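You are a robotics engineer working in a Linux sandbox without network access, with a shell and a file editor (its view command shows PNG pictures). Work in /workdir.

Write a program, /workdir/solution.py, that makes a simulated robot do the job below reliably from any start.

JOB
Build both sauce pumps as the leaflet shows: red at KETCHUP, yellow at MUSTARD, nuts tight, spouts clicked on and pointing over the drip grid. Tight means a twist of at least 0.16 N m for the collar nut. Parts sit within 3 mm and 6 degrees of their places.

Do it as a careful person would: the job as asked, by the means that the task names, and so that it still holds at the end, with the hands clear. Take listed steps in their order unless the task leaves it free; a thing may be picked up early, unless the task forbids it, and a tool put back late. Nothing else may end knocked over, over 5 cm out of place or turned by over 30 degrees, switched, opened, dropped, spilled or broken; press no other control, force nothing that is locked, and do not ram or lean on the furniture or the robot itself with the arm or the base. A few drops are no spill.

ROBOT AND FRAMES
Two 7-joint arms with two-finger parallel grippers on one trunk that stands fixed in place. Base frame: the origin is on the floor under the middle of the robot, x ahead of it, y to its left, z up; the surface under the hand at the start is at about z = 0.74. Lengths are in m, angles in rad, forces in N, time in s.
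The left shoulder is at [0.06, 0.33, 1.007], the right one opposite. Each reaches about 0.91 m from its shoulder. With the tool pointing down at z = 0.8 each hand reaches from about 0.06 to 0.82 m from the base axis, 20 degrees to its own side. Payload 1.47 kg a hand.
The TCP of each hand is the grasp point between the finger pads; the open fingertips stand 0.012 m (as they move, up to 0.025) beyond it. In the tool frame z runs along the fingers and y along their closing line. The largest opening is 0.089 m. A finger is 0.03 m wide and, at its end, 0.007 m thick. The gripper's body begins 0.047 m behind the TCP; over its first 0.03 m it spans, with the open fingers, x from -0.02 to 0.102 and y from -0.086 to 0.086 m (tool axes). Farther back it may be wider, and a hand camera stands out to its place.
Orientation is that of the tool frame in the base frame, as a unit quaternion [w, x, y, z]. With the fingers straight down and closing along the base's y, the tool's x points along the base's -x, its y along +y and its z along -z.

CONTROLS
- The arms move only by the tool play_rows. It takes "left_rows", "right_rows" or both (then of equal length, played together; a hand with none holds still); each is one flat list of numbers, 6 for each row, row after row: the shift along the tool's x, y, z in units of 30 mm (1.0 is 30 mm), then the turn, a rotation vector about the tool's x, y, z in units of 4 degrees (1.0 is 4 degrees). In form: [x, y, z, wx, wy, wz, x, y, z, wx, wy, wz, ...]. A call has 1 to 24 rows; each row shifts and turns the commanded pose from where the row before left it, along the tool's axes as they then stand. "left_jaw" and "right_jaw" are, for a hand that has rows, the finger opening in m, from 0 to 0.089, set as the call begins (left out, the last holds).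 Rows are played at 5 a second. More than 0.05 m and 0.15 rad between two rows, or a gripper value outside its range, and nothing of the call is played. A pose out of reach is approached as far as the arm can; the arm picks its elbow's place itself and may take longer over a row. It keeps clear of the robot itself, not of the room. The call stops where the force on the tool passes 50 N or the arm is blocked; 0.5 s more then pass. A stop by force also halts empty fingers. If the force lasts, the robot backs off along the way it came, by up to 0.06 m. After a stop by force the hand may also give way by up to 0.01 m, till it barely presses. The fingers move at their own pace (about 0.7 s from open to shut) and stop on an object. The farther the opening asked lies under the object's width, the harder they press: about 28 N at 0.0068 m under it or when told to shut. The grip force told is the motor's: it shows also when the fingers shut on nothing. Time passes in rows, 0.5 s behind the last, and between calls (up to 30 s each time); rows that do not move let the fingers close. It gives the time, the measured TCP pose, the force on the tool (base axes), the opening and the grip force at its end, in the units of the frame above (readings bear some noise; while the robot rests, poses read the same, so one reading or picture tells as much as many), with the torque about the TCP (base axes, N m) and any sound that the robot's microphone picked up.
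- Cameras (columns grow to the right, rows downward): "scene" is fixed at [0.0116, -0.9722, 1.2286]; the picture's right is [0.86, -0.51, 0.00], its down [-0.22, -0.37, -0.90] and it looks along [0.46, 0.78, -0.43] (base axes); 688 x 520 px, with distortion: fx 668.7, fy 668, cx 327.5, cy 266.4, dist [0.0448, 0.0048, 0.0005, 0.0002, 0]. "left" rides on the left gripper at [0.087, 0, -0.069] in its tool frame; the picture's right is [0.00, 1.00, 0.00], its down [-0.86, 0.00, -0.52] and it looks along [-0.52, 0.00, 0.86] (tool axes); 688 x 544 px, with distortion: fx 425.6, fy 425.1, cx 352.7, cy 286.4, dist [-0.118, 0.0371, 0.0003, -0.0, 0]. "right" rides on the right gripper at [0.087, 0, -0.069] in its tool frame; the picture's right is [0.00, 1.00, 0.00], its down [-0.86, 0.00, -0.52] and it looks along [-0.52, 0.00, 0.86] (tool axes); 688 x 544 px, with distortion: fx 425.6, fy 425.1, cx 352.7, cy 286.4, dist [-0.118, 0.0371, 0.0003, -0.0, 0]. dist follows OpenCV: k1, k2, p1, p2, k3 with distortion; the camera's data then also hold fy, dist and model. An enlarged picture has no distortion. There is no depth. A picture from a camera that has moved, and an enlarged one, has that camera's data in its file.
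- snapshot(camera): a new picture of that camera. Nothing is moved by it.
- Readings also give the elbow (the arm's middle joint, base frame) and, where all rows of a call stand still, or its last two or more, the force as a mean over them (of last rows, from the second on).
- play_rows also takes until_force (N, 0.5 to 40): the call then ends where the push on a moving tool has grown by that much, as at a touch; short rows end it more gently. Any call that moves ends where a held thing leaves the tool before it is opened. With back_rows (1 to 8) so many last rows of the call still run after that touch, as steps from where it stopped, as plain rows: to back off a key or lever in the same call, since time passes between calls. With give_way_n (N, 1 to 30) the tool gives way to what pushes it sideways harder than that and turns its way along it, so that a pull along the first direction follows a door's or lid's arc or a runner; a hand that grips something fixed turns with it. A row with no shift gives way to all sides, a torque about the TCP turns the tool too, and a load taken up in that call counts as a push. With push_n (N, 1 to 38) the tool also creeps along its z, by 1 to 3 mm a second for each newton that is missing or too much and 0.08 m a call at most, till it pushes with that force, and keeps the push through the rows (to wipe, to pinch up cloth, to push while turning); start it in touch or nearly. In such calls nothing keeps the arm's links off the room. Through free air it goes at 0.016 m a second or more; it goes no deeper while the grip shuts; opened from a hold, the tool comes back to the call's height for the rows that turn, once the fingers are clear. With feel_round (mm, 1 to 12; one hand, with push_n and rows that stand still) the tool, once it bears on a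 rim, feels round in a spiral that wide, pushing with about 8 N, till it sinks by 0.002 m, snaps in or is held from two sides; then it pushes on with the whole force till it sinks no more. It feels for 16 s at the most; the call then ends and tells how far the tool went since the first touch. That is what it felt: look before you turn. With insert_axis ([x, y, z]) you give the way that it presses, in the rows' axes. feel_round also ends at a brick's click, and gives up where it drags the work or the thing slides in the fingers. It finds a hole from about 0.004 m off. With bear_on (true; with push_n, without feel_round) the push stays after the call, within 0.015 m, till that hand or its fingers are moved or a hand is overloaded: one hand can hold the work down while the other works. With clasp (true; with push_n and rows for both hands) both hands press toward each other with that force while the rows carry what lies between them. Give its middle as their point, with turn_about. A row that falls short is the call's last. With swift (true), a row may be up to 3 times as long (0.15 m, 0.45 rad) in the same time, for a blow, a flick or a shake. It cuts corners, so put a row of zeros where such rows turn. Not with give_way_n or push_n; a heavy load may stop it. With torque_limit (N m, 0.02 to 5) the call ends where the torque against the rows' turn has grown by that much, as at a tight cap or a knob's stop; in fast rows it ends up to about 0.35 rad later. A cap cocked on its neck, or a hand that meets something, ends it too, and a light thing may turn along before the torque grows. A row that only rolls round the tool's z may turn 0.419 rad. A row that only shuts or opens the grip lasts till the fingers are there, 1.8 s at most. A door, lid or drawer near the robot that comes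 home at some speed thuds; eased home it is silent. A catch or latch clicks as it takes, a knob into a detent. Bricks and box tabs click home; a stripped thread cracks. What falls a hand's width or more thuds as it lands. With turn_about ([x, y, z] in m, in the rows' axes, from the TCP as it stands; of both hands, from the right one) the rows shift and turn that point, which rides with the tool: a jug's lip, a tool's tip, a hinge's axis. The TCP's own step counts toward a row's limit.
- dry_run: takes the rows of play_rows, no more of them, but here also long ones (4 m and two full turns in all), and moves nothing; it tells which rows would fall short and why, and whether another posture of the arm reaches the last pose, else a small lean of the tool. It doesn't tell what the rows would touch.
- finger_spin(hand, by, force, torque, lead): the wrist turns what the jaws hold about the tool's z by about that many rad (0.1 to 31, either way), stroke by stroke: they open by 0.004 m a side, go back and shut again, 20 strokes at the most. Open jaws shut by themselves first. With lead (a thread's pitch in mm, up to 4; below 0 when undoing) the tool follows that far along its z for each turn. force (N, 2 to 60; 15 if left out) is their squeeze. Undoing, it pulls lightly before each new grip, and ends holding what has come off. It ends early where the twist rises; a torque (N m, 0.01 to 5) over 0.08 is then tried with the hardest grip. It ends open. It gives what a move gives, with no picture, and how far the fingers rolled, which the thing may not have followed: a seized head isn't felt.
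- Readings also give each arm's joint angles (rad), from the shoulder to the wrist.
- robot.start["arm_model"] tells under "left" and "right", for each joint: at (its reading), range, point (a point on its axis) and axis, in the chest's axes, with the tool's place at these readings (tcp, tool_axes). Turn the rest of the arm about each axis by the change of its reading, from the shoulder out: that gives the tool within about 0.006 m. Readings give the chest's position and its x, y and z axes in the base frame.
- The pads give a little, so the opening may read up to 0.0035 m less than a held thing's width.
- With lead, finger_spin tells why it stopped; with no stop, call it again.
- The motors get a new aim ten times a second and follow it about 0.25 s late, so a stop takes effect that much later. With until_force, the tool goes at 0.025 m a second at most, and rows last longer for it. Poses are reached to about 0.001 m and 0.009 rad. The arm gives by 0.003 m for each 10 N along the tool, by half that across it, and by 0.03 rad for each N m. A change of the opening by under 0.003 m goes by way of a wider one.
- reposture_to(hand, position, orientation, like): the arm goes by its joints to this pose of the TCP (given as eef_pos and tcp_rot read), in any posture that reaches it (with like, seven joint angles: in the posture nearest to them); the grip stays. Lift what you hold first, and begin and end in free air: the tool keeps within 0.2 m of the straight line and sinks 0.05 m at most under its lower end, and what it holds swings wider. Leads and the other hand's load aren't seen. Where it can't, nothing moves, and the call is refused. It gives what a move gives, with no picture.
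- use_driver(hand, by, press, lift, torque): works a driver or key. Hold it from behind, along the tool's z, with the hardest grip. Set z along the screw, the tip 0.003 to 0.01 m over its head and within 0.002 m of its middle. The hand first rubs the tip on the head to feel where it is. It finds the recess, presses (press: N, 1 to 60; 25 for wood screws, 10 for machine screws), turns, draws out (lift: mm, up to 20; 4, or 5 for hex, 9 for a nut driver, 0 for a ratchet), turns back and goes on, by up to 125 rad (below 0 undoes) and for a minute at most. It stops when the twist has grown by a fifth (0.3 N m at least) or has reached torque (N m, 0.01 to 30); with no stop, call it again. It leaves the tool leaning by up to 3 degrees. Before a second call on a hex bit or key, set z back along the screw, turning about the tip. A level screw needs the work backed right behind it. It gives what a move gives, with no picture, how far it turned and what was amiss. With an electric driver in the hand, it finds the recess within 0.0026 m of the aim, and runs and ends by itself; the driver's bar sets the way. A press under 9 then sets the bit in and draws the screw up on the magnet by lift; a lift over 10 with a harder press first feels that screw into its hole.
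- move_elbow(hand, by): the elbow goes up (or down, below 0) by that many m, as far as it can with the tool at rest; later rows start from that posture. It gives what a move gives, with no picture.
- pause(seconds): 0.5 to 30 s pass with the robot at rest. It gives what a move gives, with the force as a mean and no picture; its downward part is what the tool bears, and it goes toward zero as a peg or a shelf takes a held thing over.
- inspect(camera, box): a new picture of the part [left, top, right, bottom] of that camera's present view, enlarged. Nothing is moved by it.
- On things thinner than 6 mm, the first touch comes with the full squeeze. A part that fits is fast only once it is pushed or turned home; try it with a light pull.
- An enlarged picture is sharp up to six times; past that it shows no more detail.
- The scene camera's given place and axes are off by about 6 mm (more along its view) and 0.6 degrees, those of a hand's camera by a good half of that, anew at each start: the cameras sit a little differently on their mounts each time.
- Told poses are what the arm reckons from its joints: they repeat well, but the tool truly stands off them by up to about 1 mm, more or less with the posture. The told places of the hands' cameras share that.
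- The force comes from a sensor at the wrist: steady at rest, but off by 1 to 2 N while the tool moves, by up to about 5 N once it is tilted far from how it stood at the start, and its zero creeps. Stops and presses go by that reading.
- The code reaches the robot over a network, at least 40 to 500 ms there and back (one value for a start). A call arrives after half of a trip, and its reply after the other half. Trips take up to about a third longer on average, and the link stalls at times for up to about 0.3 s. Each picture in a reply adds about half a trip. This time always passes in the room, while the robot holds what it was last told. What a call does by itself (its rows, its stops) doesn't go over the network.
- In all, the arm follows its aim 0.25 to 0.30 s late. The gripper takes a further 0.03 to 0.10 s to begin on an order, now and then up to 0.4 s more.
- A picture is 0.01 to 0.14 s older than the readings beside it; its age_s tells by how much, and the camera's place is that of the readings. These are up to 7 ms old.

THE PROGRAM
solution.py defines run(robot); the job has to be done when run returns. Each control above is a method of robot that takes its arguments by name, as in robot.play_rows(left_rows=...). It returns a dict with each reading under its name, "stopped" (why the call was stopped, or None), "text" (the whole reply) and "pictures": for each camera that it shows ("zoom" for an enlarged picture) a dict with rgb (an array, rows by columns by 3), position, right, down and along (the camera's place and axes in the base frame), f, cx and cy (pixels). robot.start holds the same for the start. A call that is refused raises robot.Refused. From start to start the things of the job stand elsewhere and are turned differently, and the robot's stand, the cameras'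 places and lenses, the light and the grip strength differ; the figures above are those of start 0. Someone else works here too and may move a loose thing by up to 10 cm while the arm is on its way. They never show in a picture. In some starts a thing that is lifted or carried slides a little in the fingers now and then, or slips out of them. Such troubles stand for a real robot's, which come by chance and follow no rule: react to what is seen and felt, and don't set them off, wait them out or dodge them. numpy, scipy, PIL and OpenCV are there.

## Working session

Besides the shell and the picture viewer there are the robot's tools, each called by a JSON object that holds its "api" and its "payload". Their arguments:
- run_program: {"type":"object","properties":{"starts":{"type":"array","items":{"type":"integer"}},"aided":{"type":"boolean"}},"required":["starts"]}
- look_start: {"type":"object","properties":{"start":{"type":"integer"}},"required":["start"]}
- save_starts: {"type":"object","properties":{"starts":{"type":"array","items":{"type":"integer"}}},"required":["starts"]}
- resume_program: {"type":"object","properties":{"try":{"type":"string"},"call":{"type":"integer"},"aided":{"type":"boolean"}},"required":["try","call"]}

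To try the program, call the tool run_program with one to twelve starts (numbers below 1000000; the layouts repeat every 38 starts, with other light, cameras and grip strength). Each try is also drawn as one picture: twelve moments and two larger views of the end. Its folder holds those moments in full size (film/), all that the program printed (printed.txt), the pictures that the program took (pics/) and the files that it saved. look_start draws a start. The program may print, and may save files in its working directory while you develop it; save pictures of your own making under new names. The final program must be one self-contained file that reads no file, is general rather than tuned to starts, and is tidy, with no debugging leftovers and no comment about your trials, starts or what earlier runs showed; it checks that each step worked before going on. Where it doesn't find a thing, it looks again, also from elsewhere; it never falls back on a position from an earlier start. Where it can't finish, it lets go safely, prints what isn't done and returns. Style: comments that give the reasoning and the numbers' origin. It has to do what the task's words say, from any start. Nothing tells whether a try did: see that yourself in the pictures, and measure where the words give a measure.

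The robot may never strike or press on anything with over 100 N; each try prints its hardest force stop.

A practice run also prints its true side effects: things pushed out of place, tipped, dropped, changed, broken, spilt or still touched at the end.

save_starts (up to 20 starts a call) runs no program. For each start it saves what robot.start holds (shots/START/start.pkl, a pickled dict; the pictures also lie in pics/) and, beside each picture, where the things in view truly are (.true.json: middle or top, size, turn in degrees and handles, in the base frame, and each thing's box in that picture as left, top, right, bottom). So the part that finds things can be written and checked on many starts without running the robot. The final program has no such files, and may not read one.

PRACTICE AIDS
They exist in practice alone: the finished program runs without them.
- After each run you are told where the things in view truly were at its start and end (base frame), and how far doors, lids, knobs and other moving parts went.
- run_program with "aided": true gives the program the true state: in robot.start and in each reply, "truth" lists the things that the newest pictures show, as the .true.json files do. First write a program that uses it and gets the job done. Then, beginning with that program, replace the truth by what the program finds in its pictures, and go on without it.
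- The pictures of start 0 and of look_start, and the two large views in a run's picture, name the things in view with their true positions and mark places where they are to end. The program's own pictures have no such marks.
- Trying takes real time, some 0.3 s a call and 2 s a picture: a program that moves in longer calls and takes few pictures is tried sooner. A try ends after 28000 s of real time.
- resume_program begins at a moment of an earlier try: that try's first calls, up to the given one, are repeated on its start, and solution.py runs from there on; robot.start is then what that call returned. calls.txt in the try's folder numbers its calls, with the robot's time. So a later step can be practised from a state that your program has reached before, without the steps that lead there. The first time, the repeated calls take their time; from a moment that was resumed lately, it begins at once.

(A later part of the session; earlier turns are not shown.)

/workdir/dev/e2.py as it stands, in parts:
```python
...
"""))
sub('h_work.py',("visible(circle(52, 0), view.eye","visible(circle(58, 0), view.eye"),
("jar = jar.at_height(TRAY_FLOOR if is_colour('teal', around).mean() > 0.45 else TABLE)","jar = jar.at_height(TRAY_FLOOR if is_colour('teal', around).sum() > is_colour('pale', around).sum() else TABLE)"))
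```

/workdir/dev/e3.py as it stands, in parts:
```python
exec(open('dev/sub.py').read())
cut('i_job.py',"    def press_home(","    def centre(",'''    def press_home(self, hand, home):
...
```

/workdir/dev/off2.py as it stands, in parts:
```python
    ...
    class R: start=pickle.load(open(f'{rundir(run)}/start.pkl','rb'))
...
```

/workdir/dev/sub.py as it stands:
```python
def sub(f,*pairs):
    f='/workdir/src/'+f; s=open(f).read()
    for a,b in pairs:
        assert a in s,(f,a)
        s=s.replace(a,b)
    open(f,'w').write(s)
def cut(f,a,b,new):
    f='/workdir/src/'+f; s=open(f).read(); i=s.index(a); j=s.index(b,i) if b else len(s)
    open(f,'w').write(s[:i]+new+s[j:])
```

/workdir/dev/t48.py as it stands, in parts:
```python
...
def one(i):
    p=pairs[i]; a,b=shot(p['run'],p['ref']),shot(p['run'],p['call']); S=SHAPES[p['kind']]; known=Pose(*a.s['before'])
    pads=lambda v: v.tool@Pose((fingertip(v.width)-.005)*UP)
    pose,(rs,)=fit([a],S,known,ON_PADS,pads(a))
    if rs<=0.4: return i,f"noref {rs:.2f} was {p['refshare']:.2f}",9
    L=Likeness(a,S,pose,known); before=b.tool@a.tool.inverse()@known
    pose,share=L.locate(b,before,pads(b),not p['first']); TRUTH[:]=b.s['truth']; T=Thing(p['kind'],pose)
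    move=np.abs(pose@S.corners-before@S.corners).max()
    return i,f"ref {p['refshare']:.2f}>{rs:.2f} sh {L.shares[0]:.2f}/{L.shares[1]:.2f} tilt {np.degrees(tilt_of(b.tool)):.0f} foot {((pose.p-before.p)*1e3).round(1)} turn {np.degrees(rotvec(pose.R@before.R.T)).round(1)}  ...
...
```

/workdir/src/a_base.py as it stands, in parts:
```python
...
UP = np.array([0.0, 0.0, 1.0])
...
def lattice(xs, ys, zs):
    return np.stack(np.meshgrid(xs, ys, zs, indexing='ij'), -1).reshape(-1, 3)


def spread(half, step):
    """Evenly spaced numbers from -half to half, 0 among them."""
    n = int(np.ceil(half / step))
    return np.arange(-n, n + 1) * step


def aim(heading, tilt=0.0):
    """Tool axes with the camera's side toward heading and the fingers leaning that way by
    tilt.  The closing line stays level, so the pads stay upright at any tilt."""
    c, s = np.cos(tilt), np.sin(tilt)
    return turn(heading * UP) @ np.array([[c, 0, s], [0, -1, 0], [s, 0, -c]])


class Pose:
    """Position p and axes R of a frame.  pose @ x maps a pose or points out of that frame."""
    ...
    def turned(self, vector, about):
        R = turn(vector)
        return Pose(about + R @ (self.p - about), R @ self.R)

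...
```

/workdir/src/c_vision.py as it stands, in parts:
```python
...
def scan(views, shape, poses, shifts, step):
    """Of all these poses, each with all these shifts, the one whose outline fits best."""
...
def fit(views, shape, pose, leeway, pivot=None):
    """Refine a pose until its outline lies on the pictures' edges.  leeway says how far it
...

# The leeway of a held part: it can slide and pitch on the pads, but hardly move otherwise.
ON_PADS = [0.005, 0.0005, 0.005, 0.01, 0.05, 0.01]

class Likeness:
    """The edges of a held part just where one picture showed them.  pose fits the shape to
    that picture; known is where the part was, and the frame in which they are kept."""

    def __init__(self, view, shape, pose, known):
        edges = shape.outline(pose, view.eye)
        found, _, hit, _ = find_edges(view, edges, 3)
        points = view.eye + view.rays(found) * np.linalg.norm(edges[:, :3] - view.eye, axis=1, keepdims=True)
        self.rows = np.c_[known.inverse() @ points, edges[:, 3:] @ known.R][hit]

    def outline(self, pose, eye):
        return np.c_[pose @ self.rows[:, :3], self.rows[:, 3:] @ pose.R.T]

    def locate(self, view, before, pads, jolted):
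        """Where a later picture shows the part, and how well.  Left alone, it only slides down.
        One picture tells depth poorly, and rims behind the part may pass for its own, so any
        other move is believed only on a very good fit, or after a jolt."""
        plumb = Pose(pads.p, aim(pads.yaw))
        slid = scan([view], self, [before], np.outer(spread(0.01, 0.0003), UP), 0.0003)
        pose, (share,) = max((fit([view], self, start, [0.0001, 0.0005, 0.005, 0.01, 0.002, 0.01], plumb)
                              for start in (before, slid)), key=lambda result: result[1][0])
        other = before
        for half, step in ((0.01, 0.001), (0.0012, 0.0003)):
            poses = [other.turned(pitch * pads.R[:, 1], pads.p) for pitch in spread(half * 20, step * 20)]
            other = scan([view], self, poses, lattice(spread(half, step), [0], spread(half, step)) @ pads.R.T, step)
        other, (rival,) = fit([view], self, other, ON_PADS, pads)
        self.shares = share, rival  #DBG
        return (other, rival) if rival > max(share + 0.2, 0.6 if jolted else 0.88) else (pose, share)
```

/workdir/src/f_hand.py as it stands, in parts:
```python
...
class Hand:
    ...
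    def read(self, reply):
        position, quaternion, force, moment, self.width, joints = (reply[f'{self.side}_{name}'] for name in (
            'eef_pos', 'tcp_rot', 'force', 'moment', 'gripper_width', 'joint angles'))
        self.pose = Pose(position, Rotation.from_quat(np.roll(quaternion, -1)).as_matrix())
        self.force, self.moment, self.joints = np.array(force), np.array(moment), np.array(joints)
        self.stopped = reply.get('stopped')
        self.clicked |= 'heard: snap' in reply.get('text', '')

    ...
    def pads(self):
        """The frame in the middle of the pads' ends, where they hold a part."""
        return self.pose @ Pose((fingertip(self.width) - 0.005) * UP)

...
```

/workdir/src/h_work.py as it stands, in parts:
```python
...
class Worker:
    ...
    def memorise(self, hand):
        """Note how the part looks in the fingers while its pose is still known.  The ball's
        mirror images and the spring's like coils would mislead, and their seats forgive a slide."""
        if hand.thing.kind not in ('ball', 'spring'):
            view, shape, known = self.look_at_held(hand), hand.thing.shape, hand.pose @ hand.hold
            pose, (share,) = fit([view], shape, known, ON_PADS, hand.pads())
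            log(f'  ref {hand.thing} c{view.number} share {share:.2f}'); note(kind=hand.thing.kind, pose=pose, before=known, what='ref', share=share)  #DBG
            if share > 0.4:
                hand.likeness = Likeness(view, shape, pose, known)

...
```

```bash
cd /workdir && python3 - <<'E'
exec(open('dev/sub.py').read())
cut('c_vision.py','# The leeway of a held part','class Likeness','''def fit_held(view, shape, pose, pads):
    """Fit a held part, and give the share as fit does.  It can shift and pitch on the pads,
    but hardly move otherwise."""
    moved = pose
    for half, step in ((0.01, 0.001), (0.0012, 0.0003)):
        poses = [moved.turned(pitch * pads.R[:, 1], pads.p) for pitch in spread(half * 20, step * 20)]
        moved = scan([view], shape, poses, lattice(spread(half, step), [0], spread(half, step)) @ pads.R.T, step)
    return fit_either(view, shape, pose, moved, [0.005, 0.0005, 0.005, 0.01, 0.05, 0.01], pads)


def fit_either(view, shape, likelier, other, leeway, pivot):
    first, second = (fit([view], shape, start, leeway, pivot) for start in (likelier, other))
    pose, (share,) = second if second[1] > first[1] + 0.1 else first
    return pose, share


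''')
cut('c_vision.py','        plumb = Pose(pads.p',None,'''        slid = scan([view], self, [before], np.outer(spread(0.01, 0.0003), UP), 0.0003)
        pose, share = fit_either(view, self, before, slid, [0.0001, 0.0005, 0.005, 0.01, 0.002, 0.01], Pose(pads.p, aim(pads.yaw)))
        other, rival = fit_held(view, self, before, pads)
        self.shares = share, rival  #DBG
        return (other, rival) if rival > max(share + 0.15, 0.6 if jolted else 0.85) else (pose, share)
''')
sub('h_work.py',('pose, (share,) = fit([view], shape, known, ON_PADS, hand.pads())','pose, share = fit_held(view, shape, known, hand.pads())'))
E
sed -i 's/pose,(rs,)=fit(\[a\],S,known,ON_PADS,pads(a))/pose,rs=fit_held(a,S,known,pads(a))/' dev/t48.py; OMP_NUM_THREADS=1 OPENBLAS_NUM_THREADS=1 timeout 570 python3 dev/t48.py | cut -c1-120
```

```text
7 plunger  * ref 0.97>0.97 sh 0.97/0.88 tilt 0 foot [ 0.3 0.4 -2.5] turn [ 0.2 -0.1 0. ] [-0.1 -0.1 -0.6] y
8 plunger + * ref 0.97>0.97 sh 0.97/0.97 tilt 0 foot [ 0.4 0.1 -2.9] turn [ 0.1 -0.3 -0. ] [ 0.1 -0.3 0.5] y
9 plunger + * ref 0.97>0.97 sh 0.97/0.47 tilt 0 foot [ 0.8 0.3 -2.5] turn [ 0. -0.3 -0. ] [-0.3 -0.1 0.1] y
10 plunger + * ref 0.97>0.97 sh 0.98/0.98 tilt 0 foot [ 0.8 0.5 -2.9] turn [ 0.2 -0.4 0. ] [-0.6 0.2 0.1] y
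11 cylinder  * ref 0.86>0.87 sh 0.72/0.92 tilt 1 foot [-1.7 -0.3 2.3] turn [-0.5 1.6 0. ] [ 0.3 -1.1 0.2] y
12 cylinder + * ref 0.86>0.87 sh 0.66/0.92 tilt 1 foot [-3.5 -2. 2.1] turn [-1. 2.4 0. ] [ 1.6 -1. 0.9] y
13 cylinder + * ref 0.86>0.87 sh 0.69/0.93 tilt 0 foot [-2.9 -1.1 2.2] turn [-1. 2.1 0. ] [ 1.2 -0.9 -0.1] y
14 cylinder + * ref 0.86>0.87 sh 0.72/0.95 tilt 1 foot [-2.1 -0.5 1.9] turn [-0.4 1.6 0. ] [ 1.6 -0.7 0.6] y
16 cylinder + * ref 0.77>0.74 sh 0.46/0.70 tilt 0 foot [ 12.9 -13.1 -0.3] turn [-8.6 -8.5 0. ] [ 3.2 -3.8 2.6] y
23 jar  * ref 0.99>0.99 sh 0.98/0.98 tilt 0 foot [-0.6 -0.9 -4.2] turn [-0.1 0.4 0.1] [-0.2 0.7 -0.5] y
28 plunger  * ref 0.95>0.96 sh 0.98/0.97 tilt 0 foot [-0.4 -0.6 -2.7] turn [-0.5 0.2 -0. ] [-0. 0. 0.5] y
43 ring   ref 0.77>0.77 sh 0.89/0.63 tilt 0 foot [-0.1 0.4 1.1] turn [-0.1 -0. -0.1] [ 1.2 -0.8 -0.1] y
55 jar  * ref 0.98>0.98 sh 0.97/0.97 tilt 0 foot [ 0.1 0.6 -3.4] turn [ 0.2 -0.1 0.2] [-0. -0.1 0. ] y
74 ring   ref 0.88>0.88 sh 0.78/0.72 tilt 0 foot [ 0.2 0.4 -1.1] turn [ 0.1 -0.1 -0. ] [-0.3 -0.9 1. ] y
81 lid  * ref 0.88>0.87 sh 0.92/0.92 tilt 0 foot [ 0.4 -0.2 -2.2] turn [-0. 0. 0.] 
94 jar  * ref 0.85>0.85 sh 0.23/0.97 tilt 0 foot [1.1 0.4 1.8] turn [-0.3 -0.2 -0. ] 
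105 spout  * ref 0.96>0.96 sh 0.57/0.42 tilt 0 foot [ 0.1 1.5 -0.8] turn [-0.1 0.1 1.5] 
106 spout   ref 0.98>0.98 sh 0.51/0.50 tilt 0 foot [0. 0.4 1. ] turn [-0.8 0.1 0.7] 
122 plunger  * ref 0.97>0.97 sh 0.97/0.97 tilt 0 foot [ 0.3 -0.2 -6.1] turn [ 0.2 0. -0. ] 
131 jar  * ref 0.99>0.99 sh 0.98/0.99 tilt 0 foot [-0.4 -0.9 -0.6] turn [-0.1 0.1 0.9] 
134 cylinder   ref 0.57>0.57 sh 0.71/0.77 tilt 34 foot [ 0.2 -1. 0.3] turn [-0.4 -0.2 0. ] 
136 plunger   ref 0.41>0.41 sh 0.93/0.93 tilt 17 foot [ 0.6 -0.5 -0.9] turn [-0.1 -0.2 0.1] 
137 plunger +  ref 0.41>0.41 sh 0.91/0.91 tilt 11 foot [ 0.6 -1. -0.5] turn [-0.4 -0.2 0.2] 
138 plunger +  ref 0.41>0.41 sh 0.87/0.89 tilt 3 foot [ 0.5 -1.2 -0. ] turn [-0.5 -0.2 0.2] 
139 plunger + * ref 0.41>0.41 sh 0.55/0.80 tilt 8 foot [ 1.6 -0.5 -3.1] turn [-0.1 -1.5 0.3] 
144 ring  * ref 0.94>0.94 sh 0.65/0.60 tilt 0 foot [ 0.2 -0.3 1.8] turn [0.1 0. 0. ] 
147 ring +  ref 0.94>0.94 sh 0.90/0.90 tilt 9 foot [-0.1 0. 0.5] turn [ 0. -0.2 -0. ] 
148 ring   ref 0.95>0.95 sh 0.50/0.71 tilt 0 foot [ 0.2 -0.4 1.3] turn [0.3 0.1 0. ] 
150 spout   ref 0.97>0.97 sh 0.77/0.92 tilt 0 foot [-0. -0.1 1.2] turn [0.1 0.2 0. ] 
154 jar  * ref 0.98>0.98 sh 0.98/0.98 tilt 0 foot [ 1.2 -0.1 0.2] turn [ 0.2 -0.1 -1. ] 
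162 ring   ref 1.00>1.00 sh 0.96/0.96 tilt 0 foot [-0.1 -0.2 0.9] turn [-0.1 0. 0. ] 
163 ring   ref 0.56>0.56 sh 0.96/0.92 tilt 9 foot [0. 0.3 0.7] turn [ 0. 0.1 -0.1] 
164 ring +  ref 0.56>0.56 sh 0.94/0.92 tilt 8 foot [0. 0.5 0.8] turn [ 0. 0.1 -0.2] 
166 spout  * ref 0.77>0.76 sh 0.80/0.95 tilt 17 foot [ 0.2 -0.1 -2.1] turn [0.7 0.8 0. ] 
180 spout   ref 0.96>0.90 sh 0.80/0.99 tilt 17 foot [-1.3 -0.1 0.1] turn [-0. -0.1 0. ] 
181 spout  * ref 0.94>0.94 sh 0.65/0.64 tilt 8 foot [ 0.1 1.1 -0.2] turn [-0. -0. 1.4] 
188 cylinder   ref 0.84>0.84 sh 0.92/0.94 tilt 35 foot [-0.3 0.1 0.2] turn [ 0. -0. 0.] 
```

```bash
cd /workdir; wc -l src/*.py; cat dev/mk.sh; ls runs | tail -8
```

```text
   146 src/a_base.py
   179 src/b_shapes.py
   227 src/c_vision.py
   120 src/d_plan.py
   244 src/e1_bench.py
   203 src/e2_fallen.py
   228 src/f_hand.py
   242 src/g_planner.py
   297 src/h_work.py
   498 src/i_job.py
  2384 total
#!/bin/bash
# mk.sh [resume-state-path] [experiment-file] | final
cd /workdir
if [ "$1" = final ]; then cat src/*.py | grep -v '#DBG$' > solution.py
else cat src/*.py $2 > solution.py; [ -n "$1" ] && sed -i "s|^RESUME = None|RESUME = '/workdir/$1'|" solution.py; fi
python3 -m py_compile solution.py && wc -l solution.py
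037_start21
037_start22
037_start23
037_start24
037_start25
037_start26
037_start27
038_start25
```

```bash
cd /workdir; cat src/a_base.py src/b_shapes.py
```

```text
"""Builds the two sauce pumps in the leaflet's order.

The hand cameras survey the table and are calibrated on a jar.  Every part is then
measured from close by, gripped where the hand has room, measured again in the fingers
and lowered onto its measured seat under a force guard.  A last look checks the seat.
Lengths are in metres, save in the tables of shapes and grips, which are in millimetres.
"""
from collections import Counter, namedtuple
from copy import copy
from itertools import chain, islice, product

import cv2
import numpy as np
from scipy.fft import fft2, ifft2
from scipy.ndimage import gaussian_filter1d
from scipy.optimize import least_squares
from scipy.spatial.transform import Rotation
import pickle, time, traceback  #DBG
LOG = open('log.txt', 'w')  #DBG
np.set_printoptions(precision=4, suppress=True, linewidth=220)  #DBG
def log(*a): print(*a, file=LOG, flush=True)  #DBG
CALLS, TRUTH, SHOTS, T0 = [0], [], [], time.time()  #DBG
def trace(H, control, arguments, r):  #DBG
    CALLS[0] += 1  #DBG
    if 'truth' in r: TRUTH[:] = r['truth']  #DBG
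    more = [l[:110] for l in r['text'].split('\n') if l and not l.startswith(('left_', 'right_', 'chest', 't:')) and 'joints allow' not in l and 'picture' not in l]  #DBG
    opts = {k: (len(v) // 6 if k.endswith('rows') else np.round(v, 4).tolist()) for k, v in arguments.items() if k not in ('hand', 'position', 'orientation', 'like', 'camera', 'box', 'seconds', 'insert_axis')}  #DBG
    if control not in ('pause', 'snapshot', 'inspect') or more: log(f"    c{CALLS[0]} {r['t']:.1f} {H.side[0]} {control[:4]}", ' '.join(f"{k.split('_')[-1]}={v}" for k, v in opts.items()), H.pose, f'w{H.width*1e3:.1f} f', H.force.round(1), f'mz{H.moment[2]:.2f} q3={H.joints[2]:.1f} q7={H.joints[6]:.1f}', *more)  #DBG
def keep(H, view, picture):  #DBG
    view.number = CALLS[0]; SHOTS.append(dict(call=CALLS[0], side=H.side, mount=H.mount.copy(), tool=(H.pose.p, H.pose.R, H.width), truth=list(TRUTH)))  #DBG
    pickle.dump(SHOTS, open('shots.pkl', 'wb'))  #DBG
def note(**k):  #DBG
    SHOTS[-1].update({a: (b.p, b.R) if isinstance(b, Pose) else b for a, b in k.items()}); pickle.dump(SHOTS, open('shots.pkl', 'wb'))  #DBG
def versus(thing, pose=None):  #DBG
    pose = pose or thing.pose; c = pose @ ((thing.shape.corners.min(0) + thing.shape.corners.max(0)) / 2)  #DBG
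    T = [t for t in TRUTH if {'lid': 'pump lid', 'ring': 'portion'}.get(thing.kind, thing.kind) in t['name']]  #DBG
    if not T: return ''  #DBG
    t = min(T, key=lambda t: np.linalg.norm(t['centre'] - c))  #DBG
    return f"TRUTH {((t['centre'] - c) * 1e3).round(1)} y{t['yaw']:.0f} t{t.get('tilt', 0):.0f}"  #DBG

LENIENT = False  #DBG
def truth_off(thing, pose):  #DBG
    c = pose @ ((thing.shape.corners.min(0) + thing.shape.corners.max(0)) / 2)  #DBG
    T = [t['centre'] - c for t in TRUTH if {'lid': 'pump lid', 'ring': 'portion'}.get(thing.kind, thing.kind) in t['name']]  #DBG
    return min(T, key=np.linalg.norm) if T else None  #DBG
MM = 0.001
UP = np.array([0.0, 0.0, 1.0])
TABLE = 0.740               # the table's top, from the task
TRAY_FLOOR = TABLE + 0.004  # the trays are 4 mm thick


class Setback(Exception):
    """A step did not work; the hand is free to try it again."""


class Refusal(Setback):
    """The robot would not make a move."""


class Slip(Setback):
    """A part left the fingers."""


class Impasse(Setback):
    """A part is lost or out of reach; only a new look at the table can help."""


# ---------------------------------------------------------------- geometry

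def turn(vector):
    return cv2.Rodrigues(np.asarray(vector, float))[0]


def rotvec(R):
    return Rotation.from_matrix(R).as_rotvec()


def wrap(angle):
    return (angle + np.pi) % (2 * np.pi) - np.pi


def unit(v):
    return v / (np.linalg.norm(v, axis=-1, keepdims=True) + 1e-12)


def level(angle):
    """The horizontal unit vector (or vectors) of a compass angle."""
    return np.stack([np.cos(angle), np.sin(angle), np.zeros_like(angle)], -1)


def compass(v):
    return np.arctan2(v[1], v[0])


def apart(a, b):
    """Distance as seen from above."""
    return np.linalg.norm((a - b)[..., :2], axis=-1)


def lattice(xs, ys, zs):
    return np.stack(np.meshgrid(xs, ys, zs, indexing='ij'), -1).reshape(-1, 3)


def spread(half, step):
    """Evenly spaced numbers from -half to half, 0 among them."""
    n = int(np.ceil(half / step))
    return np.arange(-n, n + 1) * step


def aim(heading, tilt=0.0):
    """Tool axes with the camera's side toward heading and the fingers leaning that way by
    tilt.  The closing line stays level, so the pads stay upright at any tilt."""
    c, s = np.cos(tilt), np.sin(tilt)
    return turn(heading * UP) @ np.array([[c, 0, s], [0, -1, 0], [s, 0, -c]])


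class Pose:
    """Position p and axes R of a frame.  pose @ x maps a pose or points out of that frame."""

    def __init__(self, p=(0, 0, 0), R=np.eye(3)):
        self.p, self.R = np.array(p, float), R

    def __matmul__(self, other):
        if isinstance(other, Pose):
            return Pose(self @ other.p, self.R @ other.R)
        return np.asarray(other) @ self.R.T + self.p

    def inverse(self):
        return Pose(-self.R.T @ self.p, self.R.T)

    def shifted(self, by):
        return Pose(self.p + by, self.R)

    def at_height(self, z):
        return Pose([self.p[0], self.p[1], z], self.R)

    def turned(self, vector, about):
        R = turn(vector)
        return Pose(about + R @ (self.p - about), R @ self.R)

    @property
    def yaw(self):
        return compass(self.R[:, 0])

    def __repr__(self): return f'[{self.p[0]*1e3:.1f} {self.p[1]*1e3:.1f} {self.p[2]*1e3:.1f} y{np.degrees(self.yaw):.1f} t{np.degrees(np.arccos(min(1,abs(self.R[2,2])))):.1f}]'  #DBG


# ---------------------------------------------------------------- shapes

class Solid:
    """A block, or a drum about its own z, given by its middle's pose and its half sizes."""

    def __init__(self, pose, half, is_round):
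        self.pose, self.half, self.is_round = pose, np.array(half, float), is_round

    def corners(self, margin=0.0):
        a, b, c = self.half + margin
        if not self.is_round:
            return self.pose @ lattice([-a, a], [-b, b], [-c, c])
        rim = a * level(np.arange(16) * np.pi / 8)
        return self.pose @ np.r_[rim - c * UP, rim + c * UP]

    def cloud(self):
        """Points on its surface, about 12 mm apart."""
        points = lattice(*[np.linspace(-h, h, int(h / 0.006) + 2) for h in self.half])
        points = points[(np.abs(points) >= self.half - 1e-9).any(1)]
        if self.is_round:
            points[:, :2] *= self.half[0] / np.maximum(np.hypot(points[:, :1], points[:, 1:2]), self.half[0])
        return self.pose @ points

    def contains(self, points, depth):
        local = np.abs(self.pose.inverse() @ points)
        within = apart(local, 0) < self.half[0] - depth if self.is_round else True
        return within & (local < self.half - depth).all(-1)

    def hides(self, points, eye):
        """Whether the lines of sight cross the solid, shrunk so that it spares its own edges."""
        P = self.pose.inverse() @ points
        d = self.pose.inverse() @ eye - P + 1e-12
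        half = self.half - 0.0005
        ends = np.sort([(-half - P) / d, (half - P) / d], axis=0)
        first, last = np.maximum(ends[0].max(1), 0), ends[1].min(1)
        if self.is_round:
            dd, pd, pp = ((u[:, :2] * v[:, :2]).sum(1) for u, v in ((d, d), (P, d), (P, P)))
            root = np.sqrt(np.maximum(pd * pd - dd * (pp - half[0] ** 2), 0))
            first, last = np.maximum(first, (-pd - root) / dd), np.minimum(last, (-pd + root) / dd)
        return first < last

    def flanks(self, eye):
        """The two lines along which a drum's side meets its background."""
        r, _, c = self.half
        local = self.pose.inverse() @ eye
        opening = np.arccos(r / max(np.hypot(local[0], local[1]), r))
        feet = r * level(compass(local) + np.array([-opening, opening]))
        return np.concatenate([line(self.pose @ (f - c * UP) / MM, self.pose @ (f + c * UP) / MM) for f in feet])


def drum(radius, low, high, x=0.0, y=0.0):
    middle = np.array([x, y, (low + high) / 2])
    return Solid(Pose(middle * MM), np.array([radius, radius, (high - low) / 2]) * MM, True)


def block(xs, ys, zs):
    spans = np.array([xs, ys, zs]) * MM
    return Solid(Pose(spans.mean(1)), np.ptp(spans, axis=1) / 2, False)


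def pipe(radius, start, end, height):
    """A drum that lies along x."""
    middle = np.array([(start + end) / 2, 0, height]) * MM
    return Solid(Pose(middle, turn([0, np.pi / 2, 0])), np.array([radius, radius, (end - start) / 2]) * MM, True)


# An edge is an array of rows [point, direction], about 1.2 mm apart on small parts.

def line(a, b):
    a, b = np.array(a) * MM, np.array(b) * MM
    n = int(np.clip(np.linalg.norm(b - a) / 0.0015, 3, 50))
    return np.c_[a + np.outer((np.arange(n) + 0.5) / n, b - a), np.tile(unit(b - a), (n, 1))]


def circle(radius, height, x=0.0, y=0.0):
    n = int(np.clip(2 * np.pi * radius / 1.2, 32, 120))
    out = level(np.arange(n) * 2 * np.pi / n)
    return np.c_[(radius * out + [x, y, height]) * MM, np.cross(UP, out)]


def frame(xs, ys, height, corner=0.0):
    """A level rectangle, less its rounded corners."""
    (x0, x1), (y0, y1) = xs, ys
    return np.concatenate([line((x0 + corner, y, height), (x1 - corner, y, height)) for y in ys]
                          + [line((x, y0 + corner, height), (x, y1 - corner, height)) for x in xs])


class Shape:
    """A thing in its own frame: origin under the middle of its foot, z up when it stands.
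    flanks are the drums whose sides show as edges; colour is what the points of skin show."""

    def __init__(self, solids, edges, flanks=(), colour=None, skin=()):
        self.solids, self.edges, self.flanks = solids, edges, flanks
        self.colour, self.skin = colour, skin
        self.corners = np.concatenate([s.corners() for s in solids])
        self.cloud = np.concatenate([s.cloud() for s in solids])
        self.middle = (self.corners.min(0) + self.corners.max(0)) / 2
        self.reach = np.linalg.norm(self.corners - self.middle, axis=1).max()
        self.height = self.corners[:, 2].max()
        self.radius = solids[0].half[0] if solids[0].is_round else solids[0].half[:2].min()

    def contains(self, points, depth=0.001):
        return np.any([solid.contains(points, depth) for solid in self.solids], axis=0)

    def visible(self, rows, eye):
        return rows[~np.any([s.hides(rows[:, :3], eye) for s in self.solids], axis=0)]

    def outline(self, pose, eye):
        """The edges that show from the eye, in the base frame."""
        eye = pose.inverse() @ eye
        rows = self.visible(np.concatenate(self.edges + [s.flanks(eye) for s in self.flanks]), eye)
        return np.c_[pose @ rows[:, :3], rows[:, 3:] @ pose.R.T]


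class MirrorBall(Shape):
    def outline(self, pose, eye):
        """Its rim is faint, as it mirrors the table; the mirrored horizon is its strong edge."""
        middle = pose @ (self.radius * UP)
        sight = unit(eye - middle)
        round_about = level(np.arange(40) * np.pi / 20)
        rim = unit(round_about - np.outer(round_about @ sight, sight))
        horizon = unit(round_about + sight)
        return np.concatenate([np.c_[middle + self.radius * n, unit(np.roll(n, -1, 0) - np.roll(n, 1, 0))]
                               for n in (rim, horizon)])


# Sizes were measured in enlarged pictures and by the gripper's opening.
WELL_X, WELL_Y, RECESS_Y = 60, 30, -59.5  # in the stand, whose front is toward its -y
SLAT_PITCH = 14


def tray(side):
    """A tray with its row of holders, which runs either way (side 1 or -1), or bare (0)."""
    holders = [(19.5, 16, 85), (15.5, 16, 28), (7.3, 16, -30), (7.6, 11, -85)] if side else []
    rims = ([block((-118, 118), (k * 166.5, k * 170), (0, 14.5)) for k in (-1, 1)]
            + [block((k * 126.5, k * 130), (-158, 158), (0, 14.5)) for k in (-1, 1)]
            + [Solid(Pose(np.array([i * 122.7, j * 162.7, 7.25]) * MM, turn(i * j * np.pi / 4 * UP)),
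                     np.array([2.2, 8.5, 7.25]) * MM, False) for i in (-1, 1) for j in (-1, 1)])  # the rounded corners
    return Shape(rims + [drum(r, 4, h, side * x, 10) for r, h, x in holders],
                 [frame((-129.7, 129.7), (-169.2, 169.2), 14, 18)] + [circle(r, h, side * x, 10)[::3] for r, h, x in holders],
                 colour='teal', skin=[frame((-120, 120), (-160, 160), 4)])


SHAPES = {
    'tray': tray(0),
    'stand': Shape([block((-122, 122), (-30, 92), (0, 65.6)), block((-122, 122), (-92, -30), (0, 8)),
                    block((-90, 90), (-92, -89), (8, 14.5))]
                   + [block((k * 87, k * 90), (-92, -30), (8, 14.5)) for k in (-1, 1)],
                   [circle(47.5, 65.6, -WELL_X, WELL_Y), circle(47.5, 65.6, WELL_X, WELL_Y),
                    frame((-122, 122), (-30, 92), 65.6), frame((-122, 122), (-92, 92), 8),
                    frame((-87, 87), (-89, 0), 14.5), frame((-90, 90), (-92, 0), 14.5)]),
    'grid': Shape([block((-85, 85), (-27.3, 27.3), (0, 16))],
                  [frame((-84.6, 84.6), (-26.9, 26.9), height, 7) for height in (1.2, 17.5)]
                  + [frame((-82.5, 82.5), (-25.3, 25.3), 17.5, 4)]
                  + [line((x + side, -18, 15.7), (x + side, 18, 15.7))[::2]
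                     for x in np.arange(-5, 6) * SLAT_PITCH for side in (-1.6, 1.6)],
                  colour='dark', skin=[frame((-77, 77), (-15, 15), 16)]),
    'jar': Shape([drum(46.4, 0, 100)], [circle(46.45, 100), circle(43.85, 100)], [drum(46.5, 5, 98)],
                 'sauce', [circle(45.1, 100), circle(46.4, 70)]),
    'lid': Shape([drum(47.5, 7, 10), drum(22.8, 10, 22), drum(42, 0, 7)],
                 [circle(47.4, 10), circle(22.3, 22), circle(16.8, 22)], colour='pale', skin=[circle(36, 10)]),
    'cylinder': Shape([drum(21, 93, 97.7), drum(15.4, 1, 93), drum(16, 98, 110.4)],
                      [circle(15, 112), circle(13.5, 112), circle(12.5, 110.5), circle(16, 110), circle(21, 97.3),
                       circle(15.4, 1.5)], [drum(15.5, 2, 93)],
                      'pale', [circle(18.5, 98), circle(15, 50)]),
    'ball': MirrorBall([drum(8, 0, 16)], [], colour='mirror', skin=[circle(3, 16)]),
    'spring': Shape([drum(11.3, 0, 54)], [circle(11.3, 54), circle(9.7, 54), circle(11.3, 1)], [drum(11.2, 2, 53)]),
    'plunger': Shape([drum(12, 0, 14), drum(6, 14, 100)],
                     [circle(4.8, 100), circle(6, 98.6), circle(6, 88), circle(12, 14)], [drum(6, 16, 98)],
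                     'sauce', [circle(2.5, 100), circle(6, 94), circle(9.5, 14)]),
    'nut': Shape([drum(22, 0, 19)], [circle(21.5, 19), circle(7.3, 19), circle(21.9, 0.3)], colour='dark',
                 skin=[circle(14, 19), circle(22, 10)]),
    'ring': Shape([drum(11, 0, 14)], [circle(10.7, 14), circle(6.6, 14), circle(10.9, 0.3)], [drum(10.9, 1, 13)],
                  'blue', [circle(8.8, 14), circle(11, 7)]),
    'spout': Shape([drum(16.9, 0, 29.8), pipe(4.65, 15, 84, 20.25)], [circle(15, 30), circle(17, 28), circle(17, 0.3)],
                   [drum(17, 1, 27), pipe(4.65, 18, 78, 20.25)], 'sauce', [circle(9, 30), circle(17, 13)]),
}
```

```bash
cd /workdir; cat src/c_vision.py src/d_plan.py
```

```text
# ---------------------------------------------------------------- pictures

CAMERA = np.array([0.087, 0.0, -0.069])  # the hand camera's place in the tool frame
CAMERA_TILT = 0.545                      # the tool's tilt at which that camera looks straight down


def fingertip(width):
    """How far the fingertips stand beyond the TCP: they swing on 55 mm links, from 12 mm
    when open to 25 mm when shut."""
    return np.sqrt(0.055 ** 2 - (width / 2 - 0.0089) ** 2) - 0.0296


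def finger_solids(width):
    """Both fingers in the tool frame; each thickens in steps from its 7 mm tip."""
    tip, half = fingertip(width) / MM, width / 2 / MM
    steps = ((0, 7, -12, 0), (0, 14, -42, -10), (0, 24, -60, -38), (5, 42, -75, -52))
    return [block((-15, 15), (side * (half + inner), side * (half + outer)), (tip + back, tip + front))
            for side in (-1, 1) for inner, outer, back, front in steps]


class View:
    """A picture with its camera.  mount corrects the camera's told pose, in its own axes."""

    def __init__(self, picture, mount):
        self.rgb = picture['rgb']
        # The table and the steel are grey, so their tint is the camera's colour cast.
        coarse = self.rgb[::8, ::8].reshape(-1, 3).astype(np.float32)
        grey = coarse[is_colour('pale', coarse) & (coarse.max(1) < 250)]
        self.balance = np.median(grey.mean(1, keepdims=True) / grey, axis=0) if len(grey) > 200 else 1.0
        self.told = Pose(picture['position'], np.c_[picture['right'], picture['down'], picture['along']])
        self.focal = np.array([picture['f'], picture.get('fy', picture['f'])])
        self.centre = np.array([picture['cx'], picture['cy']])
        self.distortion = picture.get('dist', np.zeros(5))
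        self.clear = np.full(self.rgb.shape[:2], 255, np.uint8)
        self.earlier = None  # a view from the same place, taken at the start
        self.remount(mount)

    def remount(self, mount):
        self.camera = self.told @ Pose(mount[:3], turn(mount[3:]))
        self.eye = self.camera.p

    def coarsened(self, size, point):
        """The same view with pixels of at least that size at a point."""
        view, scale = copy(self), self.pixel(point) / max(size, self.pixel(point))
        view.rgb, view.clear = (cv2.resize(a, None, fx=scale, fy=scale, interpolation=cv2.INTER_AREA) for a in (self.rgb, self.clear))
        view.focal, view.centre = self.focal * scale, (self.centre + 0.5) * scale - 0.5
        return view

    def cover(self, solids, pose, margin=0.002):
        """Leave out the pixels behind these solids."""
        for solid in solids:
            pixels = self.project(pose @ solid.corners(margin)).round().astype(np.int32)
            cv2.fillConvexPoly(self.clear, cv2.convexHull(pixels), 0)

    def project(self, points):
        local = (points - self.eye) @ self.camera.R
        depth = np.maximum(local[..., 2], 0.002)
        x, y = local[..., 0] / depth, local[..., 1] / depth
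        r2 = np.minimum(x * x + y * y, 2.0)  # the lens model folds back far outside the picture
        k1, k2, p1, p2, _ = self.distortion
        gain = 1 + k1 * r2 + k2 * r2 * r2
        return np.stack([x * gain + 2 * p1 * x * y + p2 * (r2 + 2 * x * x),
                         y * gain + p1 * (r2 + 2 * y * y) + 2 * p2 * x * y], -1) * self.focal + self.centre

    def rays(self, pixels):
        lens = np.array([[self.focal[0], 0, self.centre[0]], [0, self.focal[1], self.centre[1]], [0, 0, 1]])
        xy = cv2.undistortPoints(np.array(pixels, float)[:, None], lens, np.array(self.distortion, float))[:, 0]
        return unit(np.c_[xy, np.ones(len(xy))]) @ self.camera.R.T

    def sample(self, pixels):
        """Colours at a 2-d array of pixels, and whether they are in clear view."""
        if pixels.size == 0:
            return np.zeros(pixels.shape[:2] + (3,)), np.zeros(pixels.shape[:2], bool)
        pixels = pixels.astype(np.float32)
        return (cv2.remap(self.rgb, pixels, None, cv2.INTER_LINEAR).astype(np.float32),
                cv2.remap(self.clear, pixels, None, cv2.INTER_LINEAR) > 250)

    def colours(self, points):
        rgb, clear = self.sample(self.project(points)[None])
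        return rgb[clear] * self.balance

    def pixel(self, point):
        """A pixel's size at that point."""
        return np.linalg.norm(point - self.eye) / self.focal[0]

    def across(self, edges):
        """Pixels of the edges' points, and the unit vectors across the edges there."""
        pixels = self.project(edges[:, :3])
        along = unit(self.project(edges[:, :3] + 1e-4 * edges[:, 3:]) - pixels)
        return pixels, np.c_[-along[:, 1], along[:, 0]]


def is_colour(name, rgb):
    """Classes wide enough for the cameras' colour casts and exposures."""
    if rgb.size == 0:
        return np.zeros(rgb.shape[:-1], bool)
    hsv = cv2.cvtColor(rgb.reshape(1, -1, 3).astype(np.float32), cv2.COLOR_RGB2HSV)
    hue, strength, value = np.moveaxis(hsv.reshape(rgb.shape), -1, 0)
    red = ((hue < 12) | (hue > 340)) & (strength > 0.42)
    yellow = (hue > 35) & (hue < 65) & (strength > 0.45)
    teal = (hue > 145) & (hue < 205) & (strength > 0.18)
    return {'red': red, 'yellow': yellow, 'sauce': red | yellow, 'teal': teal,
            'blue': (hue > 205) & (hue < 245) & (strength > 0.4),
            'dark': (value < 125) & ((strength < 0.3) | (value < 45)),
            'pale': (value > 100) & (strength < 0.25) & ~teal,
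            'steel': (value > 45) & (strength < 0.3),  # a face that stands steep mirrors the tray, but paler
            'light': value > 60,
            'mirror': (value > 60) & (strength < 0.45) & ~teal}[name]


def edge_field(rgb, clear):
    """Edge directions as doubled angles (two channels).  Every clear edge counts about 1,
    however strong; the grain, under 5 grey levels a pixel, counts little."""
    rgb = cv2.GaussianBlur(rgb, (0, 0), 0.7)
    down, right = cv2.Sobel(rgb, -1, 0, 1, scale=0.125), cv2.Sobel(rgb, -1, 1, 0, scale=0.125)
    dd, rr, dr = (cv2.transform(a * b, np.ones((1, 3))) for a, b in ((down, down), (right, right), (down, right)))
    weight = cv2.erode(clear.astype(np.uint8), np.ones((5, 5), np.uint8)) / (dd + rr + 25)
    return np.stack([(dd - rr) * weight, 2 * dr * weight], -1)


def doubled(down, right):
    return np.stack([down * down - right * right, 2 * down * right], -1)


def mottled(strength, pixel):
    """High where edges crowd within a ball's breadth and, unlike at a spring, not round about."""
    return cv2.GaussianBlur(strength, (0, 0), 0.0035 / pixel) - 1.5 * cv2.GaussianBlur(strength, (0, 0), 0.012 / pixel)


def scan(views, shape, poses, shifts, step):
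    """Of all these poses, each with all these shifts, the one whose outline fits best."""
    scores = np.zeros((len(poses), len(shifts)))
    for view in views:
        view = view.coarsened(0.7 * step, poses[0].p)  # edges as broad as the step
        field = edge_field(view.rgb.astype(np.float32), view.clear > 250)
        for score, pose in zip(scores, poses):
            edges = shape.outline(pose, view.eye)
            edges = edges[::len(edges) // 200 + 1]
            normal = view.across(edges)[1]
            pixels = view.project(shifts[:, None] + edges[:, :3])
            seen = cv2.remap(field, pixels.astype(np.float32), None, cv2.INTER_LINEAR)
            score += (seen * doubled(normal[:, 1], normal[:, 0])).sum(2).mean(1)
    i, j = np.unravel_index(scores.argmax(), scores.shape)
    return poses[i].shifted(shifts[j])


def find_edges(view, edges, span):
    """Search span pixels to both sides of each edge point for the picture's own edge.
    Gives its pixels, the normals, where one was found, and where the view is clear."""
    pixels, normal = view.across(edges)
    steps = np.arange(-span - 2.5, span + 2.6, 0.5)
    along = np.c_[normal[:, 1], -normal[:, 0]]
    strips = [view.sample((pixels + side * along)[:, None] + steps[:, None] * normal[:, None]) for side in (-1, 0, 1)]
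    clear = np.all([s[1] for s in strips], axis=(0, 2))
    slope = 2 * np.linalg.norm(gaussian_filter1d(np.mean([s[0] for s in strips], 0), 1.4, axis=1, order=1), axis=2)
    inner, at = slope[:, 1:-1], steps[1:-1]
    peak = (inner > slope[:, :-2]) & (inner >= slope[:, 2:]) & (np.abs(at) <= span) & (inner > 3.0)
    best = 1 + (peak * np.sqrt(inner) * np.exp(-(at / span) ** 2)).argmax(1)
    a, b, c = (slope[np.arange(len(slope)), best + k] for k in (-1, 0, 1))
    offset = np.clip(steps[best] + 0.25 * (a - c) / np.minimum(a - 2 * b + c, -1e-6), -span, span)
    return pixels + offset[:, None] * normal, normal, clear & peak.any(1), clear


def fit(views, shape, pose, leeway, pivot=None):
    """Refine a pose until its outline lies on the pictures' edges.  leeway says how far it
    may well be off: three shifts and three turns, in the frame pivot.  Gives the pose and,
    for each view, the share of the outline that was found within a pixel or 0.3 mm."""
    pivot = pivot or Pose(pose.p)
    local, x, firmness = pivot.inverse() @ pose, np.zeros(6), 1 / (np.array(leeway) + 1e-7) ** 2
    for span in (4, 3, 2, 2, 2):
        normal_matrix, pull, shares = np.diag(firmness), -firmness * x, []
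        for view in views:
            edges = shape.outline(pose, view.eye)
            found, normal, hit, clear = find_edges(view, edges, span)
            points = edges[:, :3]
            pixels = view.project(points)
            miss = ((found - pixels) * normal).sum(1)
            motions = list(pivot.R.T) + [np.cross(axis, points - pivot.p) for axis in pivot.R.T]
            J = np.stack([((view.project(points + 1e-5 * m) - pixels) * normal).sum(1) for m in motions], 1) / 1e-5
            weight = hit / (1 + (miss / (0.3 * span)) ** 2)
            normal_matrix, pull = normal_matrix + J.T @ (J * weight[:, None]), pull + J.T @ (weight * miss)
            close = np.abs(miss) < max(1, 0.0003 / view.pixel(points.mean(0)))
            shares.append((hit & close).sum() / max(clear.sum(), 0.5 * len(clear)))
        x = x + np.linalg.solve(normal_matrix, pull)
        pose = pivot @ Pose(x[:3], turn(x[3:])) @ local
    return pose, np.array(shares)


def fit_held(view, shape, pose, pads):
    """Fit a held part, and give the share as fit does.  It can shift and pitch on the pads,
    but hardly move otherwise."""
    moved = pose
    for half, step in ((0.01, 0.001), (0.0012, 0.0003)):
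        poses = [moved.turned(pitch * pads.R[:, 1], pads.p) for pitch in spread(half * 20, step * 20)]
        moved = scan([view], shape, poses, lattice(spread(half, step), [0], spread(half, step)) @ pads.R.T, step)
    return fit_either(view, shape, pose, moved, [0.005, 0.0005, 0.005, 0.01, 0.05, 0.01], pads)


def fit_either(view, shape, likelier, other, leeway, pivot):
    first, second = (fit([view], shape, start, leeway, pivot) for start in (likelier, other))
    pose, (share,) = second if second[1] > first[1] + 0.1 else first
    return pose, share


class Likeness:
    """The edges of a held part just where one picture showed them.  pose fits the shape to
    that picture; known is where the part was, and the frame in which they are kept."""

    def __init__(self, view, shape, pose, known):
        edges = shape.outline(pose, view.eye)
        found, _, hit, _ = find_edges(view, edges, 3)
        points = view.eye + view.rays(found) * np.linalg.norm(edges[:, :3] - view.eye, axis=1, keepdims=True)
        self.rows = np.c_[known.inverse() @ points, edges[:, 3:] @ known.R][hit]

    def outline(self, pose, eye):
        return np.c_[pose @ self.rows[:, :3], self.rows[:, 3:] @ pose.R.T]

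    def locate(self, view, before, pads, jolted):
        """Where a later picture shows the part, and how well.  Left alone, it only slides down.
        One picture tells depth poorly, and rims behind the part may pass for its own, so any
        other move is believed only on a very good fit, or after a jolt."""
        slid = scan([view], self, [before], np.outer(spread(0.01, 0.0003), UP), 0.0003)
        pose, share = fit_either(view, self, before, slid, [0.0001, 0.0005, 0.005, 0.01, 0.002, 0.01], Pose(pads.p, aim(pads.yaw)))
        other, rival = fit_held(view, self, before, pads)
        self.shares = share, rival  #DBG
        return (other, rival) if rival > max(share + 0.15, 0.6 if jolted else 0.85) else (pose, share)

class Plan:
    """Many pictures laid onto level planes and merged: only what lies in a plane comes out
    sharp there.  Rows run along x and columns along y, from the corner low to high.  A plan
    of the news leaves out the edges that the earlier pictures show too."""

    def __init__(self, views, low, high, step, news=False):
        self.views, self.low, self.step, self.news = views, np.array(low[:2]), step, news
        self.size = [cv2.getOptimalDFTSize(int(n)) for n in (np.array(high[:2]) - self.low) / step]
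        self.spectra = {}

    def point(self, cell, z=TABLE):
        return np.r_[self.low + np.array(cell) * self.step, z]

    def cell(self, points):
        return ((points[..., :2] - self.low) / self.step).round().astype(int)

    @staticmethod
    def laid_out(view, points):
        """A view's edge field on a lattice four times as fine as these points, and its weight:
        the steeper the view, the more.  Interpolating the projection is as exact, and faster."""
        steep = np.exp(-(apart(points, view.eye) / 0.22) ** 2)
        fine = cv2.resize(np.dstack([view.project(points), steep]).astype(np.float32), None, fx=4, fy=4)
        rgb, clear = view.sample(fine[..., :2])
        return edge_field(rgb, clear).view(np.complex64)[..., 0], fine[..., 2] * clear

    def merged(self, z, directed=True):
        """The views' mean edge field in a plane, or its mean strength."""
        total, weights = np.zeros(self.size, np.complex64), np.full(self.size, 0.02, np.float32)
        for view in self.views:
            first = np.maximum(self.cell(view.eye - 0.33), 0)
            count = (np.minimum(self.cell(view.eye + 0.33), self.size) - first) // 4
            if count.min() < 2:
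                continue
            xs, ys = (self.low[k] + (first[k] + 1.5 + 4 * np.arange(count[k])) * self.step for k in (0, 1))
            points = lattice(xs, ys, [z]).reshape(*count, 3)
            field, weight = self.laid_out(view, points)
            if self.news and view.earlier:
                known = (field * self.laid_out(view.earlier, points)[0].conj()).real / (np.abs(field) ** 2 + 1e-4)
                field *= np.clip(1 - 1.5 * known, 0, 1)
            window = np.s_[first[0]:first[0] + 4 * count[0], first[1]:first[1] + 4 * count[1]]
            total[window] += (field if directed else np.abs(field)) * weight
            weights[window] += weight
        return total / weights

    def spectrum(self, layer):
        """The Fourier transform of the merged edges in one of the planes, 4 mm apart."""
        if layer not in self.spectra:
            self.spectra[layer] = fft2(self.merged(TABLE + 0.002 + 0.004 * layer))
        return self.spectra[layer]

    def score(self, shape, pose, lifts=(0.0,)):
        """For each lift and every cell, how well the shape's outline from above fits there."""
        edges = shape.outline(pose, pose.p + 0.45 * UP)
        edges = edges[np.abs(edges[:, 5]) < 0.7]
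        cells = (edges[:, :2] / self.step).round().astype(int)
        normals = doubled(edges[:, 4], -edges[:, 3]) @ [1, 1j]
        layers, totals = ((edges[:, 2] + lifts[0] - TABLE - 0.002) / 0.004).round(), [0] * len(lifts)
        for layer in np.unique(layers):
            template = np.zeros(self.size, np.complex64)
            np.add.at(template, tuple(cells[layers == layer].T), normals[layers == layer])
            template = fft2(template).conj()
            for i, lift in enumerate(lifts):
                totals[i] = totals[i] + self.spectrum(layer + round((lift - lifts[0]) / 0.004)) * template
        scores = ifft2(np.array(totals)).real / len(edges)
        for score, lift in zip(scores, lifts) if isinstance(shape, MirrorBall) else ():  # it also shows as a mottled spot
            score += mottled(self.merged(pose.p[2] + lift + shape.radius, directed=False).real.copy(), self.step)
        return scores

    def peaks(self, score, count):
        """The cells of the highest local maxima."""
        cells = np.argwhere((score >= cv2.dilate(score, np.ones((15, 15), np.uint8))) & (score > 0.05))
        return cells[np.argsort(-score[tuple(cells.T)])[:count]]


def sight_jars(views):
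    """Where single pictures show a jar of each colour best; good to about 8 mm."""
    shape, best = SHAPES['jar'], {}
    for view in views:
        plan = Plan([view], view.eye - 0.25, view.eye + 0.25, 0.0024)
        score, = plan.score(shape, Pose([0, 0, TABLE + 0.002]))
        for cell in plan.peaks(score, 3):
            pose = Pose(plan.point(cell, TABLE + 0.002))
            colour, merit = colour_of([view], shape, pose, 0.4), score[tuple(cell)] - apart(pose.p, view.eye)
            if colour and merit > best.get(colour, (0.1,))[0]:
                best[colour] = merit, pose
    log('jars', best)  #DBG
    return [pose for _, pose in best.values()]


def calibrate(near, far, jar):
    """The camera's true seat on the hand, from views of one jar.  The near views differ by
    a roll of the wrist alone; in the far ones the arm's own error of up to 1 mm is allowed for.
    Gives the mount and the share of the jar's outline that it explains in the near views."""
    shape, sightings = SHAPES['jar'], []
    for view in near + far:
        shifts = lattice(spread(0.014, 0.002), spread(0.014, 0.002), spread(0.012, 0.004))
        pose = scan([view], shape, [jar], shifts, 0.002)
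        pose = scan([view], shape, [pose], lattice(*[spread(0.002, 0.0005)] * 2, spread(0.004, 0.001)), 0.0005)
        pose, share = fit([view], shape, pose, [0.01, 0.01, 0.005, 0, 0, 0])
        edges = shape.outline(pose, view.eye)
        found, normal, hit, _ = find_edges(view, edges, 1.5)
        if share[0] > 0.5:
            sightings.append((view, edges[hit, :3] - pose.p + jar.p, found[hit], normal[hit]))
    if sum(s[0] in near for s in sightings) < len(near):
        return np.zeros(6), 0.0
    slack = np.repeat([0.00015 if s[0] in near else 0.0006 for s in sightings], 3)

    def misses(x):
        mount, foot, shifts = x[:6] * MM, np.r_[x[6:8], 0] * MM, x[8:] * MM
        out = []
        for (view, points, found, normal), shift in zip(sightings, shifts.reshape(-1, 3)):
            view.remount(mount)
            out.append(((view.project(points + foot + shift) - found) * normal).sum(1))
        return np.concatenate(out + [mount / 0.006, shifts / slack])  # 6 mm and 6 mrad, as told

    best = least_squares(misses, np.zeros(8 + len(slack)))
    count = sum(len(s[1]) for s in sightings if s[0] in near)
    return best.x[:6] * MM, np.mean(np.abs(best.fun[:count]) < 1) * (np.abs(best.x[8:8 + 3 * len(near)]).max() < 1)
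```

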